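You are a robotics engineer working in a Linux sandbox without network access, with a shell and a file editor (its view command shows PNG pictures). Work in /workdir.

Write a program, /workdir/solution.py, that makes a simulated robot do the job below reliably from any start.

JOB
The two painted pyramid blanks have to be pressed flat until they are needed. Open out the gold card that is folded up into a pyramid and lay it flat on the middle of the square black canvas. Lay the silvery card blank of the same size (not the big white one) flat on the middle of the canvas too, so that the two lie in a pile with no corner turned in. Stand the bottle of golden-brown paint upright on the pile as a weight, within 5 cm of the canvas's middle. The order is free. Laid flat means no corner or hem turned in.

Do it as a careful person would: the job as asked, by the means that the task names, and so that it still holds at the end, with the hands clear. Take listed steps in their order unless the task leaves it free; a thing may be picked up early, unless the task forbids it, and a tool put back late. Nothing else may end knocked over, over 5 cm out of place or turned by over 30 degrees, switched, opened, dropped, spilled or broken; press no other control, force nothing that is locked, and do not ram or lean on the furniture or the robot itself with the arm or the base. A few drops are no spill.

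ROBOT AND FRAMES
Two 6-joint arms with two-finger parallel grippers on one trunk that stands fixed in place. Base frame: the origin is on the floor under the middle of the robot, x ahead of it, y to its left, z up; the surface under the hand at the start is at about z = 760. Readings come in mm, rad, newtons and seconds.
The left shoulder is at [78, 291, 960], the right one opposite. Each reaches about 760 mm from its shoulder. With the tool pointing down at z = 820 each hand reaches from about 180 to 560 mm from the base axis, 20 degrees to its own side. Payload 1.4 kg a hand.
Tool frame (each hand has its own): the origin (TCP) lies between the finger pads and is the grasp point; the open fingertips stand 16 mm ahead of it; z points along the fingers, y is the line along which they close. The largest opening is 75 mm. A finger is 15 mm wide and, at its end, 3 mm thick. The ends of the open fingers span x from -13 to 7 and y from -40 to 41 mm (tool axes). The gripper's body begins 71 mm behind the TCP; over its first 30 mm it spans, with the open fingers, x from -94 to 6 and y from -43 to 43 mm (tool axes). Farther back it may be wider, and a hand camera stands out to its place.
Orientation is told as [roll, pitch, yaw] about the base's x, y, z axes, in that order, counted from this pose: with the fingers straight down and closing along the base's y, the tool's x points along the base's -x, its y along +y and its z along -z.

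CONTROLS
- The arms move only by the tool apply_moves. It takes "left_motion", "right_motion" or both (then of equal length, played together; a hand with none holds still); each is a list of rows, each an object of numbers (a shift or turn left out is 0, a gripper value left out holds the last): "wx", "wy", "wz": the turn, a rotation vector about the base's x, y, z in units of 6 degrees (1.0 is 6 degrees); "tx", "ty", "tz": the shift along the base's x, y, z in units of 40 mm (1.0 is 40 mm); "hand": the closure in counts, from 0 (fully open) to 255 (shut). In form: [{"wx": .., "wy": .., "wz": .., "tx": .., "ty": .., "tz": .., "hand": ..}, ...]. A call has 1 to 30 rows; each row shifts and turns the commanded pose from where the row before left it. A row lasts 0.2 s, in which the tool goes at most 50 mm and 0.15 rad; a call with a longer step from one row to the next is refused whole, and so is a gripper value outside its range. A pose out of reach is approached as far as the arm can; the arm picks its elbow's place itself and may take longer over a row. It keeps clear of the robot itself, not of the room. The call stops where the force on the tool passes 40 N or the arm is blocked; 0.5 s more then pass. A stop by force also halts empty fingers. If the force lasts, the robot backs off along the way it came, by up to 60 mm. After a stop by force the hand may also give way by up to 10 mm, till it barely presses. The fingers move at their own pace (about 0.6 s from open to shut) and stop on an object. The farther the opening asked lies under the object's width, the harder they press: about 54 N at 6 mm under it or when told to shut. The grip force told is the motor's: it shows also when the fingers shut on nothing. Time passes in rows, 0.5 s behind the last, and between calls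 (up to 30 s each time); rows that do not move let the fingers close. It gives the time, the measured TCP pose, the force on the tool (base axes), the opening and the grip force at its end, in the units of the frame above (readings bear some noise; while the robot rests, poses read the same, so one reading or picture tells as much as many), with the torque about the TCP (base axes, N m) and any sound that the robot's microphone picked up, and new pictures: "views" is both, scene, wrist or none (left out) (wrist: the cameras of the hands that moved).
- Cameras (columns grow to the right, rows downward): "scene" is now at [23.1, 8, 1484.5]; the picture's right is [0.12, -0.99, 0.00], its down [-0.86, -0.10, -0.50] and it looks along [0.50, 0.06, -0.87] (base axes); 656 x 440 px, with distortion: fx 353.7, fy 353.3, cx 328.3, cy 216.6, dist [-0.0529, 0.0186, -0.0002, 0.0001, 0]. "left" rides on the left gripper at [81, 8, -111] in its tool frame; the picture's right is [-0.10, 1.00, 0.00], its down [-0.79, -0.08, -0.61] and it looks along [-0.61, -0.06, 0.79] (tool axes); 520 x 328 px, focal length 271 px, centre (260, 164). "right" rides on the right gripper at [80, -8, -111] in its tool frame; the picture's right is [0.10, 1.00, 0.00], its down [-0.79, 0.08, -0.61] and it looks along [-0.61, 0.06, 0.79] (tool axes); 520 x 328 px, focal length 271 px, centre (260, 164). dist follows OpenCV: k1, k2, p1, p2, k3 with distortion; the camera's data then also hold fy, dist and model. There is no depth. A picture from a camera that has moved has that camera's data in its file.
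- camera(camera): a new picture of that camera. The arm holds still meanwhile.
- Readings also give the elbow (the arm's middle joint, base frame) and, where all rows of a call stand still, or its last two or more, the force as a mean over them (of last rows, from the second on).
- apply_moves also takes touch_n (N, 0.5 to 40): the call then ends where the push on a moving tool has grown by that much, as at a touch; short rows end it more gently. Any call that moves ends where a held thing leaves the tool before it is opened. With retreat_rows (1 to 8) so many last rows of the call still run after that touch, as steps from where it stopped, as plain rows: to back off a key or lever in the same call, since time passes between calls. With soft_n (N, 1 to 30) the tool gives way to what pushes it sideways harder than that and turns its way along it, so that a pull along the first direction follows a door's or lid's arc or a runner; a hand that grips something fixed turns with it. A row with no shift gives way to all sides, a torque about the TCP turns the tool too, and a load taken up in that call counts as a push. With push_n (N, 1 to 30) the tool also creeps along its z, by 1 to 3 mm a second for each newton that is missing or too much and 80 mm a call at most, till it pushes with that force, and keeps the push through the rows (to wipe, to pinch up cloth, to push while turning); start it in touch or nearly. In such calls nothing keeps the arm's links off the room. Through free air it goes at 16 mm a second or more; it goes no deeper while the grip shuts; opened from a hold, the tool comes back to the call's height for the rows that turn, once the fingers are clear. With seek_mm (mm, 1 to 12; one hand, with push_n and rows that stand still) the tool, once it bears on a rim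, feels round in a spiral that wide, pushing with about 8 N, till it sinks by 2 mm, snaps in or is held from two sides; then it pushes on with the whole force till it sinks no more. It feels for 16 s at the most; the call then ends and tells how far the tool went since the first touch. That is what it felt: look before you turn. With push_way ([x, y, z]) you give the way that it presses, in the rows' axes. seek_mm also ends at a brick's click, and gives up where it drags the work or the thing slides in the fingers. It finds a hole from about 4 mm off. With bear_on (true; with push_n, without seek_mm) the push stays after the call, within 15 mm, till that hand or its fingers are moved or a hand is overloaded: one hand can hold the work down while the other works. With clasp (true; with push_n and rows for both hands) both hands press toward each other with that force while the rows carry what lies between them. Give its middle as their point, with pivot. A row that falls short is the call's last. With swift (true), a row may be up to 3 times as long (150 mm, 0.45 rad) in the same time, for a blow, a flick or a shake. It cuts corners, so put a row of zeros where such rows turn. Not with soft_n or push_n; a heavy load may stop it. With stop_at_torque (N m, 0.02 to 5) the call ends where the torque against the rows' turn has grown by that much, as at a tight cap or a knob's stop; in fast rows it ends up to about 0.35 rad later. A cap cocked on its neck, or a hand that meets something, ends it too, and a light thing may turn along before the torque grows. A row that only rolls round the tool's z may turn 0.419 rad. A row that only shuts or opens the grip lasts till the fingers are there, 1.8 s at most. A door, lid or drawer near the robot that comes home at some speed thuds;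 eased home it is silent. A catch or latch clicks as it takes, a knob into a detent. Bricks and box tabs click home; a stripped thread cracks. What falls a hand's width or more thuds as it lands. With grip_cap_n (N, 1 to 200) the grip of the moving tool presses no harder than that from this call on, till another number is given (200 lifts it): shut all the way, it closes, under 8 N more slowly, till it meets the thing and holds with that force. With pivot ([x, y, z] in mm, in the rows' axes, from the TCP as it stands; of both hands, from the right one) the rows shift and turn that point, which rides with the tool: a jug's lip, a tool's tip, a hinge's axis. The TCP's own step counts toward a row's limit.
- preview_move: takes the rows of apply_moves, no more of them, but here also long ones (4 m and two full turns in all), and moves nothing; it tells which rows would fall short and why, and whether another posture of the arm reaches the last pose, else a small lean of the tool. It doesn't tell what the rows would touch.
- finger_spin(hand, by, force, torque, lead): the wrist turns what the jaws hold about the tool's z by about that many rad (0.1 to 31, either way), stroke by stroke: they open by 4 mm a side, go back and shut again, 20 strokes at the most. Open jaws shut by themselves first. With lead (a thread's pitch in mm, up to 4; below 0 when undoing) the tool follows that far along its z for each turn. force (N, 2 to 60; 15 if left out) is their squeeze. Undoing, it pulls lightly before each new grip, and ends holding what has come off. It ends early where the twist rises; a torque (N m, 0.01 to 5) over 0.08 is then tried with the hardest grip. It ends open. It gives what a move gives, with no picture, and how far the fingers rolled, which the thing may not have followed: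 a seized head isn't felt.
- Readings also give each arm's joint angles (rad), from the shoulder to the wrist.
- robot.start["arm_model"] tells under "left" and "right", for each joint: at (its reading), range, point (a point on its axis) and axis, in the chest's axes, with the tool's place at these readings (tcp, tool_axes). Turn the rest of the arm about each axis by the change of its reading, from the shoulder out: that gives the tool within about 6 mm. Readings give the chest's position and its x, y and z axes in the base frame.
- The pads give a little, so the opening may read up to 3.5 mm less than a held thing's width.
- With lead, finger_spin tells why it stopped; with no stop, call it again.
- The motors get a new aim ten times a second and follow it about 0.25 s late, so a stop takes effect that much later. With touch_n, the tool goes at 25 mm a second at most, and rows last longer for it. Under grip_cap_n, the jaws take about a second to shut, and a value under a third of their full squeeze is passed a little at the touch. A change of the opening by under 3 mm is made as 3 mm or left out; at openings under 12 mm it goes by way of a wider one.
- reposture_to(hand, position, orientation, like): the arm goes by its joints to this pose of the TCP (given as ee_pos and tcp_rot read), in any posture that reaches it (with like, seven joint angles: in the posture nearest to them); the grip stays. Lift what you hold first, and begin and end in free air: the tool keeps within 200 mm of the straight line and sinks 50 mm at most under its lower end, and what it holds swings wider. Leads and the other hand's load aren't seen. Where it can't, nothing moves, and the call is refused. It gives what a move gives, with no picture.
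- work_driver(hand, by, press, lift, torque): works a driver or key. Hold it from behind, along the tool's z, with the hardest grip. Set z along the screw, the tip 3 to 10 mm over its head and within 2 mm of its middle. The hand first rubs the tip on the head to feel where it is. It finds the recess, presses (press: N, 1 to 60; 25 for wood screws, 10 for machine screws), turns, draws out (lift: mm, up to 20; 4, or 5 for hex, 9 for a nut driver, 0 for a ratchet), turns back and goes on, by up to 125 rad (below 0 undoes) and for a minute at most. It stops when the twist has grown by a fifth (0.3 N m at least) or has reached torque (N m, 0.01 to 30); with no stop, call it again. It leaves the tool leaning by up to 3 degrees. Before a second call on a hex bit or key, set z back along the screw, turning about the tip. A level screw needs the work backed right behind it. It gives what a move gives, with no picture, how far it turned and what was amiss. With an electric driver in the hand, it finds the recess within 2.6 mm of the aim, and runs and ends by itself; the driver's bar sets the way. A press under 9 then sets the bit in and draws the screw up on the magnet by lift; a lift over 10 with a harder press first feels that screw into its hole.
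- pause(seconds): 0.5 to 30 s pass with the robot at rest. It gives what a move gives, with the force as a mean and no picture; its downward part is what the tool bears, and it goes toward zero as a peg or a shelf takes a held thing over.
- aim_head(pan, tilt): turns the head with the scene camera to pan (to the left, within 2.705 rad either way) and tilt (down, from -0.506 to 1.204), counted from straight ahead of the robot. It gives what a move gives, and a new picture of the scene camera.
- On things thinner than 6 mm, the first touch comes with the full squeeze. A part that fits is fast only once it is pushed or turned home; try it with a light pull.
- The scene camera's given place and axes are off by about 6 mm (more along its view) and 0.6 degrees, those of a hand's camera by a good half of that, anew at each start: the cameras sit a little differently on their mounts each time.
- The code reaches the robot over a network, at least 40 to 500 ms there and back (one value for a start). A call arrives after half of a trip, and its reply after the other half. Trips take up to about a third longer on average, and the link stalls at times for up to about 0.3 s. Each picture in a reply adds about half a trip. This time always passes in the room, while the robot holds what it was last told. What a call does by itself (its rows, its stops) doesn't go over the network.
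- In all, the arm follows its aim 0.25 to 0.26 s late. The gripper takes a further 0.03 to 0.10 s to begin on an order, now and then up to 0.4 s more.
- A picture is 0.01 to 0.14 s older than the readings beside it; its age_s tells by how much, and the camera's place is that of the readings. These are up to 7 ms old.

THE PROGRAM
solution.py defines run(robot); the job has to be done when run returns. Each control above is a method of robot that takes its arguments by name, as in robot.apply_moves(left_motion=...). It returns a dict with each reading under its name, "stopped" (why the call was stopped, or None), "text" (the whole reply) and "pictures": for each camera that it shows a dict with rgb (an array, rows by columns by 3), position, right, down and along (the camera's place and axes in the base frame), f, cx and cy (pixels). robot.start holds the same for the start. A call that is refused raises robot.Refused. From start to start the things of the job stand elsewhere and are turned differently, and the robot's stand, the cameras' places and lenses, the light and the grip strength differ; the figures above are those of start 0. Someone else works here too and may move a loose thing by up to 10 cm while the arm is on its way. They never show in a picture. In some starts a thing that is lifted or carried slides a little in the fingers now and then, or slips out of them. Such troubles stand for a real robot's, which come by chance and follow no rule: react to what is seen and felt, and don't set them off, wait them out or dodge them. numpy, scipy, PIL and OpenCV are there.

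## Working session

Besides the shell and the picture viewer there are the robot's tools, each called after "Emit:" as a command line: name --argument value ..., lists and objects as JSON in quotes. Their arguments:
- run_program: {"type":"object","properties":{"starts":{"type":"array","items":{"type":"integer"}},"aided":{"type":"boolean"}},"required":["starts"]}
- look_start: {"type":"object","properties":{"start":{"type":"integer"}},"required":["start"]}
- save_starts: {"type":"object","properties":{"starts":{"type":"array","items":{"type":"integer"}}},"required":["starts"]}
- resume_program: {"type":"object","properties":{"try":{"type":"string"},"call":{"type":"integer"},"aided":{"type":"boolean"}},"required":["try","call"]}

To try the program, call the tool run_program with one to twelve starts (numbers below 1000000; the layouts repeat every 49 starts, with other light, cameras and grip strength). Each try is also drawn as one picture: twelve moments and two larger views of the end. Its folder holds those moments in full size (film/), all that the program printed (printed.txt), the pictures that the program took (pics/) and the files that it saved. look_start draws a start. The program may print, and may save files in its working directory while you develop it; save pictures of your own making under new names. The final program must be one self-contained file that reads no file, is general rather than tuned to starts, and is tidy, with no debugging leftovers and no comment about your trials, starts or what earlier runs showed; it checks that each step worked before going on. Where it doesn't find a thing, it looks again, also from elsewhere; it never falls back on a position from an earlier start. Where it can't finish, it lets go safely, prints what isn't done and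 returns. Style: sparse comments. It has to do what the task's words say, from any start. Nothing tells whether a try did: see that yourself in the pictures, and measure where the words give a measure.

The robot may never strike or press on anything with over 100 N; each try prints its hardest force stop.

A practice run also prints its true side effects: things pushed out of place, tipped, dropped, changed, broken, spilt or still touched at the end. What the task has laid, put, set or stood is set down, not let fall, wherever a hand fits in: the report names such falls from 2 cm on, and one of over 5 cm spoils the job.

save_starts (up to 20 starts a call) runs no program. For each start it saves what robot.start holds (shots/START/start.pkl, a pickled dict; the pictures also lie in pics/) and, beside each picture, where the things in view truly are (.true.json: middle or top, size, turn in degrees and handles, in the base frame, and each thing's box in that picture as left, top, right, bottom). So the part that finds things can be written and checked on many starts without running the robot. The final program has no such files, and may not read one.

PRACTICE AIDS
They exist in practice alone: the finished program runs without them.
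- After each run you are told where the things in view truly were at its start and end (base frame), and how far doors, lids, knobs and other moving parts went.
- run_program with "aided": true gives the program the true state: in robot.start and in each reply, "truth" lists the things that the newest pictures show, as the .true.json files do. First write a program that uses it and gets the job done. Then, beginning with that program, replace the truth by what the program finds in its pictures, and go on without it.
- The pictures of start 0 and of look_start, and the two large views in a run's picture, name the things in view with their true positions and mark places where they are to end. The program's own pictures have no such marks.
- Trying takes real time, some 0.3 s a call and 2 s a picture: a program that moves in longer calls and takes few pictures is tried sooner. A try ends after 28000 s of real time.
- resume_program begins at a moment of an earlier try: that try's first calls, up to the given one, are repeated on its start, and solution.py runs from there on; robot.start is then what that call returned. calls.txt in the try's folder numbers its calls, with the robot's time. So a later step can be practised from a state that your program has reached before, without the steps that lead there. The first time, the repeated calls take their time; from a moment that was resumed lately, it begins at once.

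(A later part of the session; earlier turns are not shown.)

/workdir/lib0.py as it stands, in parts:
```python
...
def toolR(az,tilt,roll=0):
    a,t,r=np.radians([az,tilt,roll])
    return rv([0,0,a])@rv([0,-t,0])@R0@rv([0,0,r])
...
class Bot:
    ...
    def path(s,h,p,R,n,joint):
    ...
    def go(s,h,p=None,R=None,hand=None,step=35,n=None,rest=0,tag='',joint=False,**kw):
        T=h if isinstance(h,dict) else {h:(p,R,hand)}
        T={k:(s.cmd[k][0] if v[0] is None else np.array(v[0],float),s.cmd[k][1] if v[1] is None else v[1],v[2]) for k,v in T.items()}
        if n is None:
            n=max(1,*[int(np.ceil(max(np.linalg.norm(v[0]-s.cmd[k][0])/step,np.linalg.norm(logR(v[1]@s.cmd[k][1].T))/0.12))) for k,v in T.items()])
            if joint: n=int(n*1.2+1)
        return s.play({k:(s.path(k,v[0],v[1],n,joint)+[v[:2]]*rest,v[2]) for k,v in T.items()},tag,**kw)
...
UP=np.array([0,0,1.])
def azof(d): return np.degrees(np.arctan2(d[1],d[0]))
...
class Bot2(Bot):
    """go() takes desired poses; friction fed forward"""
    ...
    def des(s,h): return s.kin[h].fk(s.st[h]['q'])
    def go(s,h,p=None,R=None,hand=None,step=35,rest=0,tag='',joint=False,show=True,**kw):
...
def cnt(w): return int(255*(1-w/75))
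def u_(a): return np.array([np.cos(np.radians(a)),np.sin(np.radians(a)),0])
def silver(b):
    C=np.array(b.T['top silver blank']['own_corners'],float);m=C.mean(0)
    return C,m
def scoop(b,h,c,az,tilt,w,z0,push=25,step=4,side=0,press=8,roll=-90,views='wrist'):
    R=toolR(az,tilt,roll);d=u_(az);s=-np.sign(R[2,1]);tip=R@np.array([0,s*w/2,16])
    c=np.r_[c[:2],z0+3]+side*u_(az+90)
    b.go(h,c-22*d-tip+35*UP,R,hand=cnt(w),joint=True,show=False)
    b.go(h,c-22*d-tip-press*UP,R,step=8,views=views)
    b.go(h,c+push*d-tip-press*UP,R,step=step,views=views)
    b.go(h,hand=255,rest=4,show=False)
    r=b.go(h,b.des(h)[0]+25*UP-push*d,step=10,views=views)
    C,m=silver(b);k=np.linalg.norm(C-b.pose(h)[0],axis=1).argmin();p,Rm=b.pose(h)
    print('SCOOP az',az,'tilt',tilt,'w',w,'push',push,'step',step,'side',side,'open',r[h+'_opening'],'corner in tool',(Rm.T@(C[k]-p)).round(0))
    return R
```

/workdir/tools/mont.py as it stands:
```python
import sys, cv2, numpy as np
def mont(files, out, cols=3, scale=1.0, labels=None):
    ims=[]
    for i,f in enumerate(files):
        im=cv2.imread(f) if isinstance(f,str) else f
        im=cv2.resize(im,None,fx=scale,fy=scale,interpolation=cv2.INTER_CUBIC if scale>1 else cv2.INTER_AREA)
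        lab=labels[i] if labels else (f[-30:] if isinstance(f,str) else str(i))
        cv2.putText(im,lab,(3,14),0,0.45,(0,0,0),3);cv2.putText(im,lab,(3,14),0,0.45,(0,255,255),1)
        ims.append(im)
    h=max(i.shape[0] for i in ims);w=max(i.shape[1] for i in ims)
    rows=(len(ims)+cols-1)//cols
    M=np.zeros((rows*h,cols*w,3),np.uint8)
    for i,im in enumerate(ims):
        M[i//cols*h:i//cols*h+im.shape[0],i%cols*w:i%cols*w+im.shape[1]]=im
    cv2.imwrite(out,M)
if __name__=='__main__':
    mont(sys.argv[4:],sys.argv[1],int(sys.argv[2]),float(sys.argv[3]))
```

View /workdir/view/a.png

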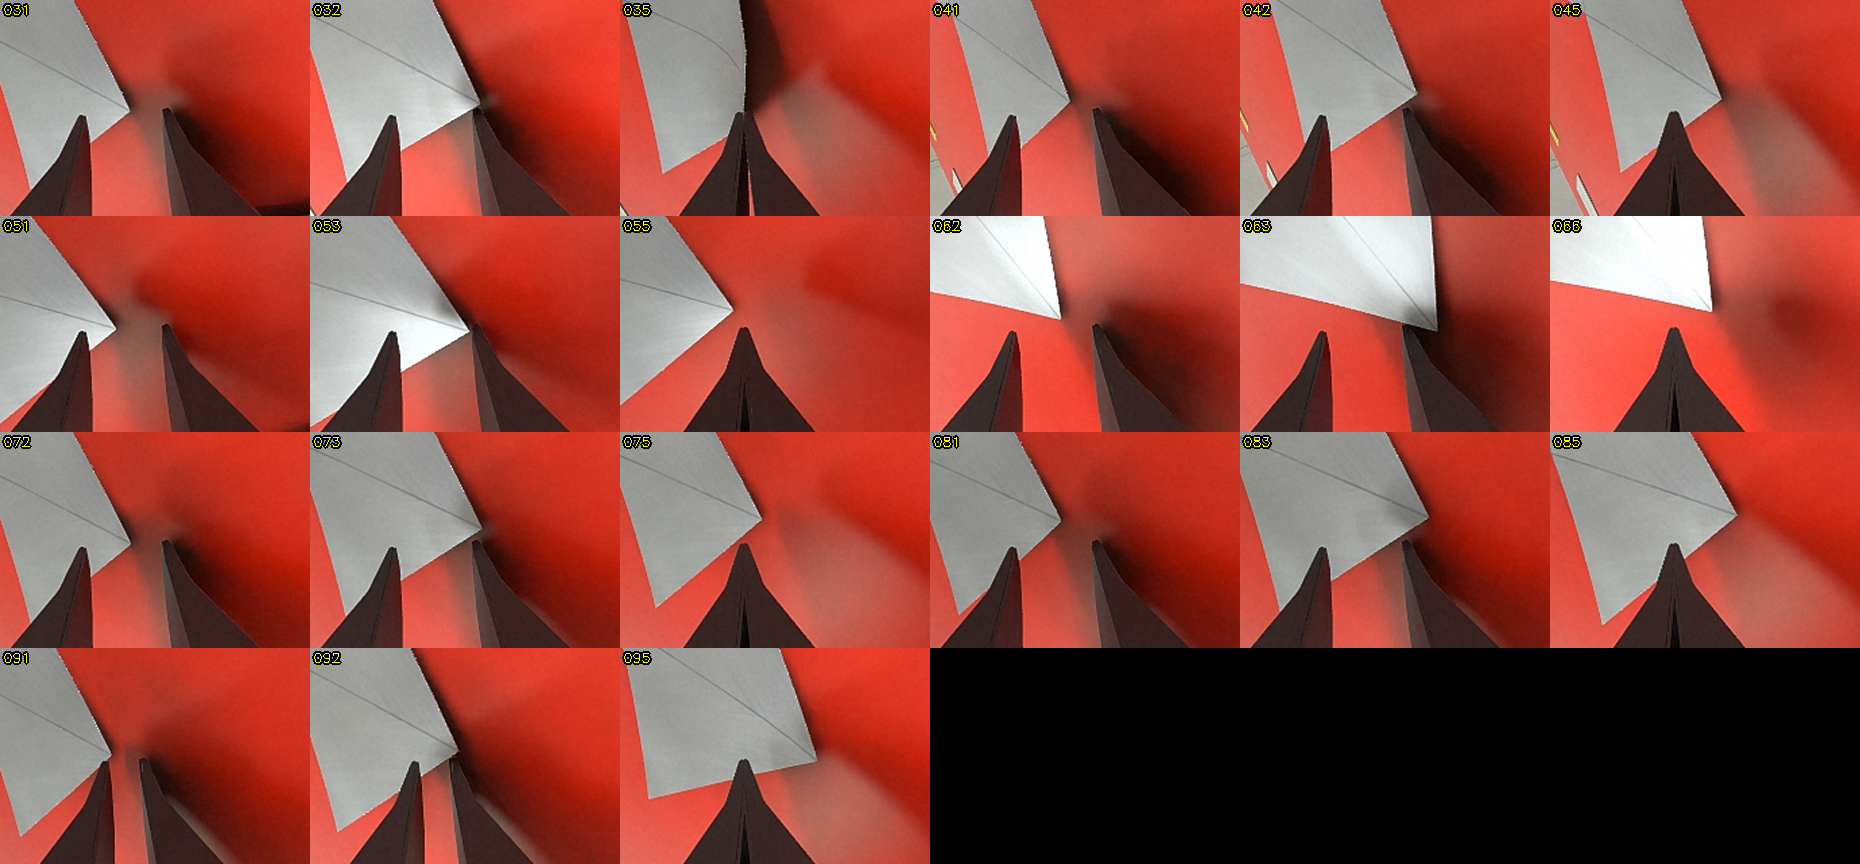

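```bash
cd /workdir
cat > solution.py <<'E'
import sys,os
sys.path.insert(0,'/workdir')
from lib0 import *
def run(robot):
    b=Bot2(robot,resume='012')
    b.go('left',b.des('left')[0]+[-80,0,50],show=False)
    for dz,tilt,w,push,step,side in((0,50,30,25,4,0),(0,50,30,25,4,6),(0,50,30,25,4,-6),(0,35,30,25,4,0),(0,58,30,25,4,0),(0,50,30,20,4,15),(0,35,30,20,4,-15)):
        C,m=silver(b);az=azof(m-C[3]);d=u_(az)
        R=toolR(-17,45,90);p=np.r_[C[3][:2],761]+125*d+12*u_(az+90)-16*R[:,2]
        b.go('left',p+40*UP,R,hand=255,joint=True,show=False)
        b.go('left',p-15*UP,R,step=10)
        R=scoop(b,'right',C[3],az+dz,tilt,w,760,push,step,side,roll=90,press=4)
        p2=b.des('right')[0]-8*UP
        b.go('right',p2,step=8,show=False);b.go('right',hand=cnt(30),rest=2,show=False);b.go('right',p2-50*R[:,2],step=10,show=False,views='wrist')
        b.go('left',p+40*UP,step=10,show=False)
E
sed -i "s/r=b.go(h,b.des(h)\[0\]+25\*UP-push\*d,step=10,views=views)/r=b.go(h,b.des(h)[0]+20*UP,step=10,views=views)/" lib0.py
cat > tools/crops.py <<'E'
import glob,cv2,sys,os
sys.path.insert(0,'/workdir/tools')
from mont import mont
run=sorted(glob.glob('/workdir/runs/*'))[-1]
F=sorted(glob.glob(run+'/pics/*'+sys.argv[1]+'.png'))[int(sys.argv[2]):]
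mont([cv2.imread(f)[40:220,140:380] for f in F],'/workdir/view/a.png',int(sys.argv[3]),1.0,[os.path.basename(f)[:3] for f in F])
E
```

```text
(no output)
```

Emit:
resume_program --try "012_start0" --call 15 --aided true

```text
start 0: the program ran to its end; ended at 265 s after 85 calls; force stops 2, the hardest at 40 N; side effects: none; picture: runs/014_start0/film.png
truly, at the start (base frame, mm): folded gold pyramid middle [726.0, 142.0, 792.0], its own corners [[603.0, 150.0, 767.0], [603.0, 141.0, 767.0], [789.0, 32.0, 762.0], [795.0, 248.0, 762.0]], 73% lying open; middle of the canvas top [343.0, 19.0, 775.0], turned -5.0 degrees; top silver blank middle [672.0, 139.0, 764.0], its own corners [[774.0, 1.0, 764.0], [828.0, 210.0, 761.0], [615.0, 263.0, 767.0], [558.0, 59.0, 766.0]], 100% lying open; gold paint bottle middle [597.0, -277.0, 807.0], turned 134.0 degrees; black canvas panel middle [343.0, 19.0, 768.0], turned -5.0 degrees; gold paint cap middle [597.0, -277.0, 849.0], turned 134.0 degrees; dial middle [290.0, -470.0, 808.0], turned to 0.0 degrees (shut 0.0, open 355.0); kitchen timer middle [290.0, -470.0, 777.0], turned 100.0 degrees
truly, at the end (base frame, mm): folded gold pyramid middle [737.0, 429.0, 774.0], its own corners [[588.0, 489.0, 761.0], [635.0, 304.0, 763.0], [846.0, 347.0, 760.0], [792.0, 555.0, 771.0]], 100% lying open; middle of the canvas top [343.0, 19.0, 775.0], turned -5.0 degrees; top silver blank middle [783.0, 97.0, 761.0], its own corners [[858.0, -57.0, 761.0], [949.0, 139.0, 761.0], [749.0, 230.0, 763.0], [656.0, 39.0, 763.0]], 100% lying open; gold paint bottle middle [597.0, -277.0, 807.0], turned 134.0 degrees; black canvas panel middle [343.0, 19.0, 768.0], turned -5.0 degrees; eraser middle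 [970.0, -150.0, 766.0], turned 90.0 degrees; dish of gold paint middle [590.0, -380.0, 774.0], turned 90.0 degrees; mount board offcut middle [1100.0, 150.0, 761.0], turned 90.0 degrees; pencil middle [1030.0, -150.0, 764.0], turned 90.0 degrees; big white pyramid blank middle [564.0, 436.0, 761.0], its own corners [[426.0, 594.0, 762.0], [361.0, 334.0, 761.0], [656.0, 286.0, 763.0], [698.0, 545.0, 762.0]], 100% lying open; ruler middle [1100.0, -150.0, 761.0], turned 90.0 degrees
truly, parts that move: dial turns from 0 (shut) to 355 (open) degrees: 0 at the start, 0 to 0 on the way, 0 at the end
r t=218.3 [638. -58. 781.] err [2. 3. 7.] rot [ 0.1 -0.3  0.4] F [ 3. -1.  1.] o 30.4 
   > stops so far: 2, the hardest at 40 N
    T top silver [[878, -47, 761], [883, 169, 761], [664, 173, 763], [654, -40, 763]] 764.0 1.0 [748.0, 64.0, 761.0]
 r t=221.2 [665. -26. 781.] err [ 4. -4.  6.] rot [-0.1 -0.1 -0.2] F [-10.  -5.   4.] o 30.4 
   > stops so far: 2, the hardest at 40 N
    T top silver [[882, -41, 761], [890, 175, 761], [671, 181, 763], [659, -31, 767]] 767.0 1.0 [753.0, 72.0, 761.0]
   > stops so far: 2, the hardest at 40 N
 r t=224.1 [665. -26. 801.] err [-3.  2. -5.] rot [-0.   0.8  0.1] F [ 4.  1. -2.] o 1.0 
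   > stops so far: 2, the hardest at 40 N
    T top silver [[876, -42, 761], [895, 174, 761], [676, 191, 764], [658, -16, 784]] 784.0 1.0 [753.0, 78.0, 761.0]
SCOOP az 49.88797425609167 tilt 50 w 30 push 20 step 4 side 15 open 1.0 corner in tool [ 8. -6. 10.]
   > stops so far: 2, the hardest at 40 N
   > stops so far: 2, the hardest at 40 N
   > stops so far: 2, the hardest at 40 N
    T top silver [[878, -41, 761], [897, 174, 761], [678, 191, 763], [655, -20, 763]] 764.0 1.0 [755.0, 78.0, 761.0]
   > stops so far: 2, the hardest at 40 N
!! IK left [734.99384794  70.03705642 812.3137085 ] 558.1 [ 0.36  1.19  1.35 -0.18  1.61  2.03]
   > stops so far: 2, the hardest at 40 N
!! IK left [734.99384794  70.03705642 757.3137085 ] 558.0 [ 0.36  1.35  1.26 -0.25  1.61  2.03]
 l t=247.4 [647.  47. 680.] err [57. 10. 94.] rot [  0.4 -11.6   5.2] F [-12.   3.  23.] o 1.0 
   > stops so far: 2, the hardest at 40 N
   > stops so far: 2, the hardest at 40 N
 r t=250.8 [649. -43. 781.] err [-1.  3.  5.] rot [0.2 0.3 0.1] F [6. 0. 2.] o 30.1 
   > stops so far: 2, the hardest at 40 N
    T top silver [[862, -63, 761], [920, 145, 761], [709, 203, 763], [647, -1, 763]] 764.0 1.0 [763.0, 77.0, 761.0]
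!! IK right [682.43738151 -17.49702934 780.71007925] 25.5 [0.32 1.43 0.46 0.64 1.38 1.29]
 r t=253.8 [658. -26. 780.] err [0. 4. 6.] rot [ 0.4 -0.1  0.4] F [-2. -1.  2.] o 30.1 
   > stops so far: 2, the hardest at 40 N
   > stops so far: 2, the hardest at 40 N
 r t=256.7 [658. -26. 800.] err [ 2.  4. 11.] rot [ 0.4 -0.5  0.1] F [-2. -1.  1.] o 0.0 
   > stops so far: 2, the hardest at 40 N
SCOOP az 38.19868517601843 tilt 35 w 30 push 20 step 4 side -15 open 0.0 corner in tool [ 25. -27.  39.]
   > stops so far: 2, the hardest at 40 N
   > stops so far: 2, the hardest at 40 N
   > stops so far: 2, the hardest at 40 N
   > stops so far: 2, the hardest at 40 N
```

```bash
cd /workdir && f=$(ls -d runs/* | tail -1); grep -E 'SCOOP|>|!!' $f/printed.txt | cut -c1-200; python3 tools/crops.py right 1 8
```

```text
!! IK left [663.8100541  133.30504516 812.3137085 ] 551.4 [ 0.32  1.    1.89 -0.58  1.67  2.03]
!! IK left [663.8100541  133.30504516 757.3137085 ] 547.9 [ 0.29  1.15  1.79 -0.59  1.56  2.03]
   > stops so far: 1, the hardest at 40 N
   > stopped in row 24 (left hand): the force on the tool passed its limit at 40 N (the readings are from after the stop); the commanded pose is now the measured one
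   > stops so far: 1, the hardest at 40 N
   > stops so far: 1, the hardest at 40 N
   > stops so far: 2, the hardest at 40 N
   > stopped in row 8 (right hand): the force on the tool passed its limit at 40 N (the readings are from after the stop) (hand on the other arm); the commanded pose is now the measured one
   > stops so far: 2, the hardest at 40 N
   > stops so far: 2, the hardest at 40 N
SCOOP az 24.62705651505886 tilt 50 w 30 push 25 step 4 side 0 open 0.0 corner in tool [-54.  -5.  42.]
   > stops so far: 2, the hardest at 40 N
   > stops so far: 2, the hardest at 40 N
   > stops so far: 2, the hardest at 40 N
   > stops so far: 2, the hardest at 40 N
!! IK left [697.29635789  92.78034651 812.3137085 ] 555.9 [ 0.35  1.08  1.67 -0.46  1.63  2.03]
   > stops so far: 2, the hardest at 40 N
!! IK left [697.29635789  92.78034651 757.3137085 ] 555.8 [ 0.34  1.24  1.55 -0.43  1.6   2.03]
   > stops so far: 2, the hardest at 40 N
   > stops so far: 2, the hardest at 40 N
   > stops so far: 2, the hardest at 40 N
   > stops so far: 2, the hardest at 40 N
   > stops so far: 2, the hardest at 40 N
   > stops so far: 2, the hardest at 40 N
SCOOP az 39.30890185307607 tilt 50 w 30 push 25 step 4 side 6 open 0.0 corner in tool [-57. -41.  -5.]
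   > stops so far: 2, the hardest at 40 N
   > stops so far: 2, the hardest at 40 N
   > stops so far: 2, the hardest at 40 N
   > stops so far: 2, the hardest at 40 N
!! IK left [713.66179635  54.11557797 812.3137085 ] 563.7 [ 0.4   1.14  1.45 -0.24  1.64  2.03]
   > stops so far: 2, the hardest at 40 N
!! IK left [713.66179635  54.11557797 757.3137085 ] 563.7 [ 0.4   1.31  1.37 -0.32  1.64  2.03]
   > stops so far: 2, the hardest at 40 N
   > stops so far: 2, the hardest at 40 N
   > stops so far: 2, the hardest at 40 N
   > stops so far: 2, the hardest at 40 N
   > stops so far: 2, the hardest at 40 N
   > stops so far: 2, the hardest at 40 N
SCOOP az 42.849973648961395 tilt 50 w 30 push 25 step 4 side -6 open 0.0 corner in tool [ 10. -27.  13.]
   > stops so far: 2, the hardest at 40 N
   > stops so far: 2, the hardest at 40 N
   > stops so far: 2, the hardest at 40 N
   > stops so far: 2, the hardest at 40 N
!! IK left [721.6758819  60.3964164 812.3137085] 561.5 [ 0.38  1.16  1.42 -0.22  1.63  2.03]
   > stops so far: 2, the hardest at 40 N
!! IK left [721.6758819  60.3964164 757.3137085] 561.5 [ 0.38  1.32  1.33 -0.3   1.63  2.03]
   > stops so far: 2, the hardest at 40 N
   > stops so far: 2, the hardest at 40 N
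   > stops so far: 2, the hardest at 40 N
!! IK right [664.82628182 -13.2859162  780.71007925] 13.6 [0.33 1.43 0.46 0.65 1.38 1.29]
   > stops so far: 2, the hardest at 40 N
   > stops so far: 2, the hardest at 40 N
   > stops so far: 2, the hardest at 40 N
SCOOP az 39.06258390051848 tilt 35 w 30 push 25 step 4 side 0 open 0.0 corner in tool [-31. -51.  26.]
   > stops so far: 2, the hardest at 40 N
   > stops so far: 2, the hardest at 40 N
   > stops so far: 2, the hardest at 40 N
   > stops so far: 2, the hardest at 40 N
!! IK left [717.18126375  41.50410344 812.3137085 ] 566.4 [ 0.41  1.17  1.4  -0.21  1.66  2.03]
   > stops so far: 2, the hardest at 40 N
!! IK left [717.18126375  41.50410344 757.3137085 ] 566.3 [ 0.41  1.33  1.31 -0.28  1.65  2.03]
   > stops so far: 2, the hardest at 40 N
   > stops so far: 2, the hardest at 40 N
   > stops so far: 2, the hardest at 40 N
   > stops so far: 2, the hardest at 40 N
   > stops so far: 2, the hardest at 40 N
   > stops so far: 2, the hardest at 40 N
SCOOP az 46.69619026449437 tilt 58 w 30 push 25 step 4 side 0 open 1.4 corner in tool [-2. -6.  9.]
   > stops so far: 2, the hardest at 40 N
   > stops so far: 2, the hardest at 40 N
   > stops so far: 2, the hardest at 40 N
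   > stops so far: 2, the hardest at 40 N
!! IK left [725.53873298  57.63749192 812.3137085 ] 561.8 [ 0.38  1.17  1.38 -0.2   1.63  2.03]
   > stops so far: 2, the hardest at 40 N
!! IK left [725.53873298  57.63749192 757.3137085 ] 561.7 [ 0.38  1.34  1.29 -0.28  1.63  2.03]
   > stops so far: 2, the hardest at 40 N
   > stops so far: 2, the hardest at 40 N
   > stops so far: 2, the hardest at 40 N
   > stops so far: 2, the hardest at 40 N
   > stops so far: 2, the hardest at 40 N
   > stops so far: 2, the hardest at 40 N
SCOOP az 49.88797425609167 tilt 50 w 30 push 20 step 4 side 15 open 1.0 corner in tool [ 8. -6. 10.]
   > stops so far: 2, the hardest at 40 N
   > stops so far: 2, the hardest at 40 N
   > stops so far: 2, the hardest at 40 N
   > stops so far: 2, the hardest at 40 N
!! IK left [734.99384794  70.03705642 812.3137085 ] 558.1 [ 0.36  1.19  1.35 -0.18  1.61  2.03]
   > stops so far: 2, the hardest at 40 N
!! IK left [734.99384794  70.03705642 757.3137085 ] 558.0 [ 0.36  1.35  1.26 -0.25  1.61  2.03]
   > stops so far: 2, the hardest at 40 N
   > stops so far: 2, the hardest at 40 N
   > stops so far: 2, the hardest at 40 N
!! IK right [682.43738151 -17.49702934 780.71007925] 25.5 [0.32 1.43 0.46 0.64 1.38 1.29]
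   > stops so far: 2, the hardest at 40 N
   > stops so far: 2, the hardest at 40 N
   > stops so far: 2, the hardest at 40 N
SCOOP az 38.19868517601843 tilt 35 w 30 push 20 step 4 side -15 open 0.0 corner in tool [ 25. -27.  39.]
   > stops so far: 2, the hardest at 40 N
   > stops so far: 2, the hardest at 40 N
   > stops so far: 2, the hardest at 40 N
   > stops so far: 2, the hardest at 40 N
```

View /workdir/view/a.png

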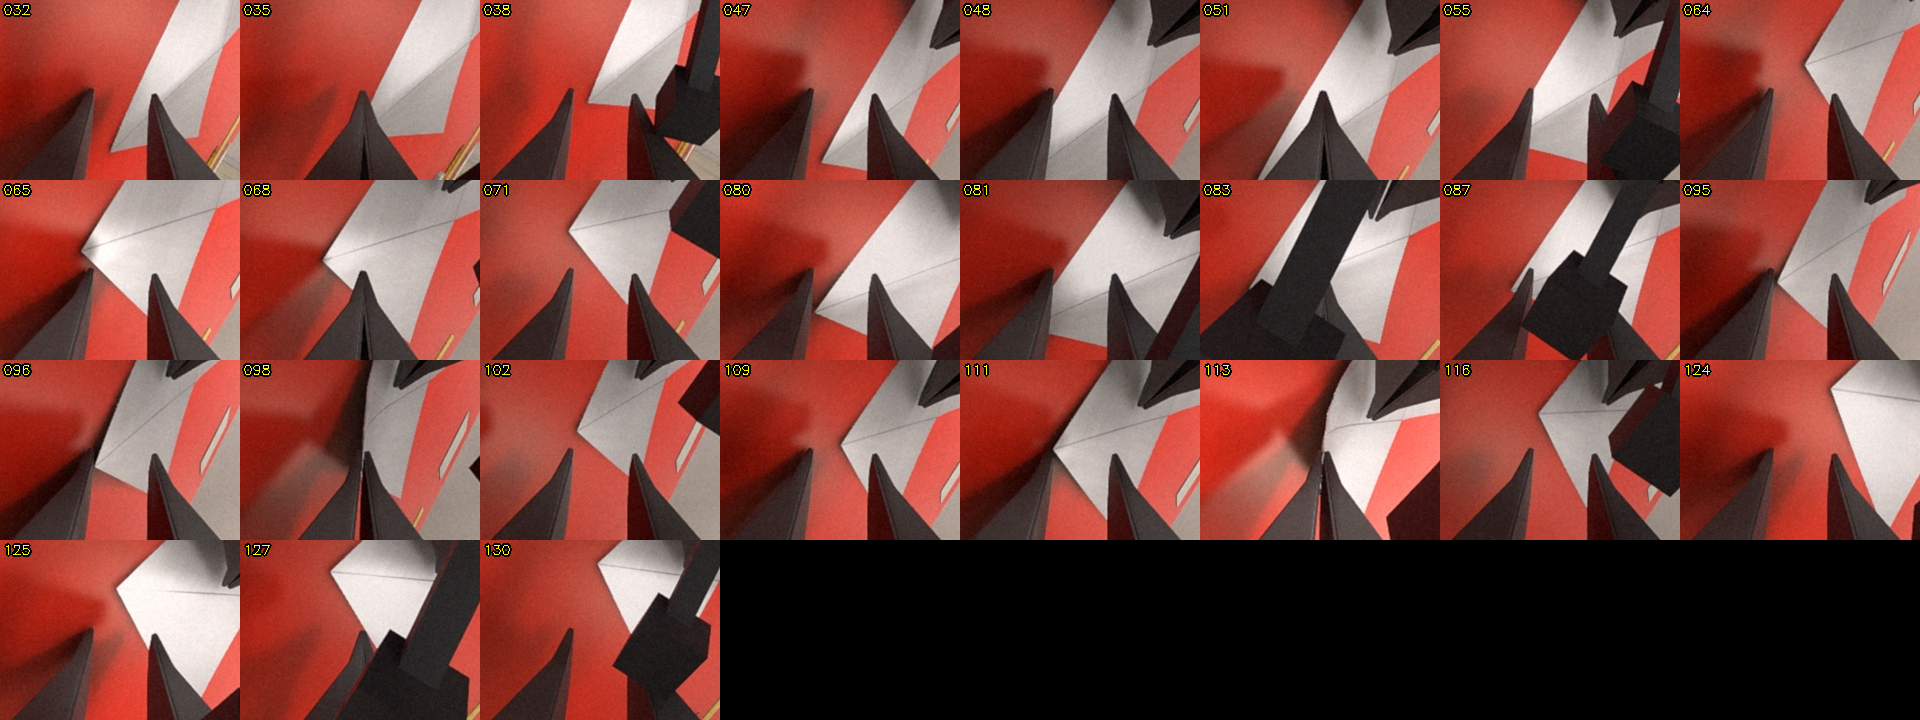

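```bash
cd /workdir && cat lib0.py && cat solution.py && ls runs
```

```text
import numpy as np, cv2
from scipy.spatial.transform import Rotation as Rot
from scipy.optimize import least_squares
R0=np.diag([-1.,1,-1])
def rv(v): return Rot.from_rotvec(v).as_matrix()
def logR(R): return Rot.from_matrix(R).as_rotvec()
def rpy2R(r): return Rot.from_euler('xyz',r).as_matrix()@R0
def R2rpy(R): return Rot.from_matrix(R@R0).as_euler('xyz')
def toolR(az,tilt,roll=0):
    a,t,r=np.radians([az,tilt,roll])
    return rv([0,0,a])@rv([0,-t,0])@R0@rv([0,0,r])
J=[0,1,3,4,5,6]
class Kin:
    def __init__(s,start,hand):
        m=start['arm_model'][hand]
        c=np.array(start['chest position']);A=np.array(start['chest axes']).T
        s.at=np.array(m['at'])[J];s.rng=np.array(m['range'])[J]
        s.pt=np.array(m['point'])[J]@A.T+c;s.ax=np.array(m['axis'])[J]@A.T
        s.ax/=np.linalg.norm(s.ax,axis=1)[:,None]
        s.tcp=A@np.array(m['tcp'])+c;s.R=Rot.from_matrix(A@np.array(m['tool_axes']).T).as_matrix()
    def fk(s,q,full=False):
        R=np.eye(3);t=np.zeros(3);P=[];A=[]
        Rs=Rot.from_rotvec(s.ax*(np.asarray(q)-s.at)[:,None]).as_matrix()
        for i in range(6):
            P.append(R@s.pt[i]+t);A.append(R@s.ax[i])
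            t=t+R@(s.pt[i]-Rs[i]@s.pt[i]);R=R@Rs[i]
        if full: return R@s.tcp+t,R@s.R,np.array(P),np.array(A)
        return R@s.tcp+t,R@s.R
    def ik(s,p,R,q0=None,margin=0.03,n=60):
        q=np.array(s.at if q0 is None else q0,float)
        lo,hi=s.rng[:,0]+margin,s.rng[:,1]-margin
        for _ in range(n):
            pp,RR,P,A=s.fk(q,True)
            e=np.r_[p-pp,200*logR(R@RR.T)]
            if np.linalg.norm(e)<0.05: break
            Jm=np.r_[np.cross(A,pp-P).T,200*A.T]
            dq=np.linalg.solve(Jm.T@Jm+100*np.eye(6),Jm.T@e)
            q=np.clip(q+dq*min(1,0.4/max(abs(dq).max(),1e-9)),lo,hi)
        return q,np.linalg.norm(e)

import pickle,os
class Bot:
    def __init__(s,robot,verbose=False,resume=None):
        s.r=robot;s.last=robot.start;s.v=verbose;s.hist={};s.T={}
        s.cmd={h:s.pose(h) for h in('left','right')}
        s.kin={h:Kin(robot.start,h) for h in('left','right')} if 'arm_model' in robot.start else None
        if resume:
            s.kin,H=pickle.load(open('/workdir/runs/'+resume+'/state.pkl','rb'))
            k=min(H,key=lambda t:abs(t-s.last['t']));s.cmd=H[k];s.hist={t:v for t,v in H.items() if t<=k};print('resumed',k,s.last['t'])
        s.truth(quiet=True)
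    def pose(s,h): return np.array(s.last[h+'_ee_pos']),rpy2R(s.last[h+'_tcp_rot'])
    def q(s,h): return np.array(s.last[h+'_joint angles'])[J]
    def path(s,h,p,R,n,joint):
        p0,Rc=s.cmd[h];K=s.kin[h]
        q0,_=K.ik(p0,Rc,s.q(h));q1,e=K.ik(p,R,q0)
        if e>1: print('!! IK',h,p,round(e,1),q1.round(2))
        if joint:
            out=[K.fk(q0+(q1-q0)*(i+1)/n) for i in range(n)]
            out[-1]=(p,R);return out
        w=logR(R@Rc.T)
        return [(p0+(p-p0)*(i+1)/n,rv(w*(i+1)/n)@Rc) for i in range(n)]
    def go(s,h,p=None,R=None,hand=None,step=35,n=None,rest=0,tag='',joint=False,**kw):
        T=h if isinstance(h,dict) else {h:(p,R,hand)}
        T={k:(s.cmd[k][0] if v[0] is None else np.array(v[0],float),s.cmd[k][1] if v[1] is None else v[1],v[2]) for k,v in T.items()}
        if n is None:
            n=max(1,*[int(np.ceil(max(np.linalg.norm(v[0]-s.cmd[k][0])/step,np.linalg.norm(logR(v[1]@s.cmd[k][1].T))/0.12))) for k,v in T.items()])
            if joint: n=int(n*1.2+1)
        return s.play({k:(s.path(k,v[0],v[1],n,joint)+[v[:2]]*rest,v[2]) for k,v in T.items()},tag,**kw)
    def play(s,P,tag='',**kw):
        rows={}
        for k,(pts,hand) in P.items():
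            pp,Rp=s.cmd[k];rows[k+'_motion']=L=[]
            for p,R in pts:
                d=(p-pp)/40;w=np.degrees(logR(R@Rp.T))/6
                L.append({a:float(v) for a,v in zip(('tx','ty','tz','wx','wy','wz'),np.r_[d,w]) if abs(v)>1e-7})
                if hand is not None: L[-1]['hand']=hand
                pp,Rp=p,R
        N=len(L);views=kw.pop('views',None)
        for i in range(0,N,30):
            k2=dict(kw)
            if views and i+30>=N: k2['views']=views
            s.last=s.r.apply_moves(**{k:v[i:i+30] for k,v in rows.items()},**k2)
            short='out of reach' in s.last['text']
            if s.last['stopped'] or short: break
        for k,(pts,hand) in P.items():
            v=pts[-1]
            s.cmd[k]=(v[0],v[1]) if not (s.last['stopped'] or short) else s.pose(k)
            pm,Rm=s.pose(k)
            if 'push_n' in kw: s.cmd[k]=(pm,s.cmd[k][1])
            print(f"{tag} {k[0]} t={s.last['t']} cmd {v[0].round(0)} err {(pm-v[0]).round(1)} rot {np.degrees(logR(Rm@v[1].T)).round(1)} F {s.last[k+'_contact_force']} o {s.last[k+'_opening']} {s.last[k+'_finger_force']}",s.last['stopped'] or '')
        for l in s.last['text'].split('\n'):
            if not any(l.startswith(x) for x in('t:','left_','right_','chest','head pan','pictures','left joints','right joints','truth')): print('   >',l[:250])
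        s.hist[s.last['t']]=dict(s.cmd);pickle.dump((s.kin,s.hist),open('state.pkl','wb'))
        if views: s.truth()
        return s.last
    def truth(s,r=None,quiet=False):
        for t in (r or s.last).get('truth') or []:
            old=s.T.get(t['name']);s.T[t['name']]=t
            if not quiet and 'own_corners' in t and (old is None or old['own_corners']!=t['own_corners'] or old['top_z']!=t['top_z']): print('    T',t['name'][:10],np.array(t['own_corners']).astype(int).tolist(),t['top_z'],t['lies_open'],t['centre'])
    def az(s,h,p): return np.degrees(np.arctan2(p[1]-(300 if h=='left' else -300),p[0]-60))
    def park(s):
        s.go({'left':([260,470,1000],toolR(35,10),None),'right':([260,-470,1000],toolR(-35,10),None)},joint=True)
        s.last=s.r.aim_head(pan=0.0,tilt=0.95);s.truth()
def gold_apex(t):
    C=np.array(t['own_corners'],float)
    r=least_squares(lambda a:np.linalg.norm(C-a,axis=1)-152.7,np.r_[C.mean(0)[:2],t['top_z']+1]).x
    d=(C[2]+C[3])/2-(C[0]+C[1])/2;d[2]=0
    r[2]=t['top_z']
    return r,d/np.linalg.norm(d)
UP=np.array([0,0,1.])
def azof(d): return np.degrees(np.arctan2(d[1],d[0]))
LAG=np.array([4,15,8,6,6,5])/1000
class Bot2(Bot):
    """go() takes desired poses; friction fed forward"""
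    def __init__(s,robot,resume=None):
        s.r=robot;s.last=robot.start;s.T={};s.hist={}
        if resume:
            s.kin,H=pickle.load(open(__import__('glob').glob('/workdir/runs/'+resume+'*/state.pkl')[0],'rb'))
            k=min(H,key=lambda t:abs(t-s.last['t']));s.st,s.T=H[k];s.hist={t:v for t,v in H.items() if t<=k};print('resumed',k,s.last['t'])
        else:
            s.kin={h:Kin(robot.start,h) for h in('left','right')};s.st={}
            for h in s.kin: s.sync(h)
        s.truth(quiet=True)
    def sync(s,h):
        p,R=s.pose(h);s.st[h]=dict(q=s.kin[h].ik(p,R,s.q(h))[0],lead=np.zeros(6),cmd=(p,R))
    def des(s,h): return s.kin[h].fk(s.st[h]['q'])
    def go(s,h,p=None,R=None,hand=None,step=35,rest=0,tag='',joint=False,show=True,**kw):
        T=h if isinstance(h,dict) else {h:(p,R,hand)};Q={}
        for k,(p,R,hand) in T.items():
            p0,Rc=s.des(k);K=s.kin[k];q0=s.st[k]['q']
            p=p0 if p is None else np.array(p,float);R=Rc if R is None else R
            w=logR(R@Rc.T);n=max(1,int(np.ceil(max(np.linalg.norm(p-p0)/step,np.linalg.norm(w)/0.1))))
            if joint:
                q1,e=K.ik(p,R,q0);n=int(max(n*1.25,abs(q1-q0).max()/0.09)+1)
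                L=[q0+(q1-q0)*(i+1)/n for i in range(n)]
            else:
                L=[];q=q0;e=0
                for i in range(n):
                    q,e1=K.ik(p0+(p-p0)*(i+1)/n,rv(w*(i+1)/n)@Rc,q);L.append(q);e=max(e,e1)
            if e>1: print('!! IK',k,p,round(e,1),L[-1].round(2))
            Q[k]=L
        N=max(map(len,Q.values()))+rest;rows={}
        for k,L in Q.items():
            S=s.st[k]=dict(s.st[k]);rows[k+'_motion']=out=[]
            for q in L+[L[-1]]*(N-len(L)):
                S['lead']=np.clip(S['lead']+4*(q-S['q']),-LAG,LAG);S['q']=q
                p,R=s.kin[k].fk(q+S['lead']);d=(p-S['cmd'][0])/40;w=np.degrees(logR(R@S['cmd'][1].T))/6;S['cmd']=(p,R)
                out.append({a:float(v) for a,v in zip(('tx','ty','tz','wx','wy','wz'),np.r_[d,w]) if abs(v)>1e-7})
                if T[k][2] is not None: out[-1]['hand']=T[k][2]
        views=kw.pop('views',None)
        for i in range(0,N,30):
            k2=dict(kw)
            if views and i+30>=N: k2['views']=views
            s.last=s.r.apply_moves(**{k:v[i:i+30] for k,v in rows.items()},**k2)
            short='out of reach' in s.last['text']
            if s.last['stopped'] or short: break
        for k in Q:
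            p,R=s.des(k);pm,Rm=s.pose(k)
            if show: print(f"{tag} {k[0]} t={s.last['t']} {p.round(0)} err {(pm-p).round(0)} rot {np.degrees(logR(Rm@R.T)).round(1)} F {np.round(s.last[k+'_contact_force'])} o {s.last[k+'_opening']}",s.last['stopped'] or '')
            if s.last['stopped'] or short: s.sync(k)
        for l in s.last['text'].split('\n'):
            if not any(l.startswith(x) for x in('t:','left_','right_','chest','head pan','pictures','left joints','right joints','truth')): print('   >',l[:250])
        if views: s.truth()
        s.hist[s.last['t']]=(dict(s.st),dict(s.T));pickle.dump((s.kin,s.hist),open('state.pkl','wb'))
        return s.last
    def park(s):
        s.go({'left':([260,470,1000],toolR(35,10),None),'right':([260,-470,1000],toolR(-35,10),None)},joint=True,show=False)
        s.last=s.r.aim_head(pan=0.0,tilt=0.95);s.truth(quiet=True)
def cnt(w): return int(255*(1-w/75))
def u_(a): return np.array([np.cos(np.radians(a)),np.sin(np.radians(a)),0])
def silver(b):
    C=np.array(b.T['top silver blank']['own_corners'],float);m=C.mean(0)
    return C,m
def scoop(b,h,c,az,tilt,w,z0,push=25,step=4,side=0,press=8,roll=-90,views='wrist'):
    R=toolR(az,tilt,roll);d=u_(az);s=-np.sign(R[2,1]);tip=R@np.array([0,s*w/2,16])
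    c=np.r_[c[:2],z0+3]+side*u_(az+90)
    b.go(h,c-22*d-tip+35*UP,R,hand=cnt(w),joint=True,show=False)
    b.go(h,c-22*d-tip-press*UP,R,step=8,views=views)
    b.go(h,c+push*d-tip-press*UP,R,step=step,views=views)
    b.go(h,hand=255,rest=4,show=False)
    r=b.go(h,b.des(h)[0]+20*UP,step=10,views=views)
    C,m=silver(b);k=np.linalg.norm(C-b.pose(h)[0],axis=1).argmin();p,Rm=b.pose(h)
    print('SCOOP az',az,'tilt',tilt,'w',w,'push',push,'step',step,'side',side,'open',r[h+'_opening'],'corner in tool',(Rm.T@(C[k]-p)).round(0))
    return R
import sys,os
sys.path.insert(0,'/workdir')
from lib0 import *
def run(robot):
    b=Bot2(robot,resume='012')
    b.go('left',b.des('left')[0]+[-80,0,50],show=False)
    for dz,tilt,w,push,step,side in((0,50,30,25,4,0),(0,50,30,25,4,6),(0,50,30,25,4,-6),(0,35,30,25,4,0),(0,58,30,25,4,0),(0,50,30,20,4,15),(0,35,30,20,4,-15)):
        C,m=silver(b);az=azof(m-C[3]);d=u_(az)
        R=toolR(-17,45,90);p=np.r_[C[3][:2],761]+125*d+12*u_(az+90)-16*R[:,2]
        b.go('left',p+40*UP,R,hand=255,joint=True,show=False)
        b.go('left',p-15*UP,R,step=10)
        R=scoop(b,'right',C[3],az+dz,tilt,w,760,push,step,side,roll=90,press=4)
        p2=b.des('right')[0]-8*UP
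        b.go('right',p2,step=8,show=False);b.go('right',hand=cnt(30),rest=2,show=False);b.go('right',p2-50*R[:,2],step=10,show=False,views='wrist')
        b.go('left',p+40*UP,step=10,show=False)
002_start1
005_start0
006_start0
007_start0
008_start0
009_start0
010_start0
011_start3
012_start0
013_start0
014_start0
```

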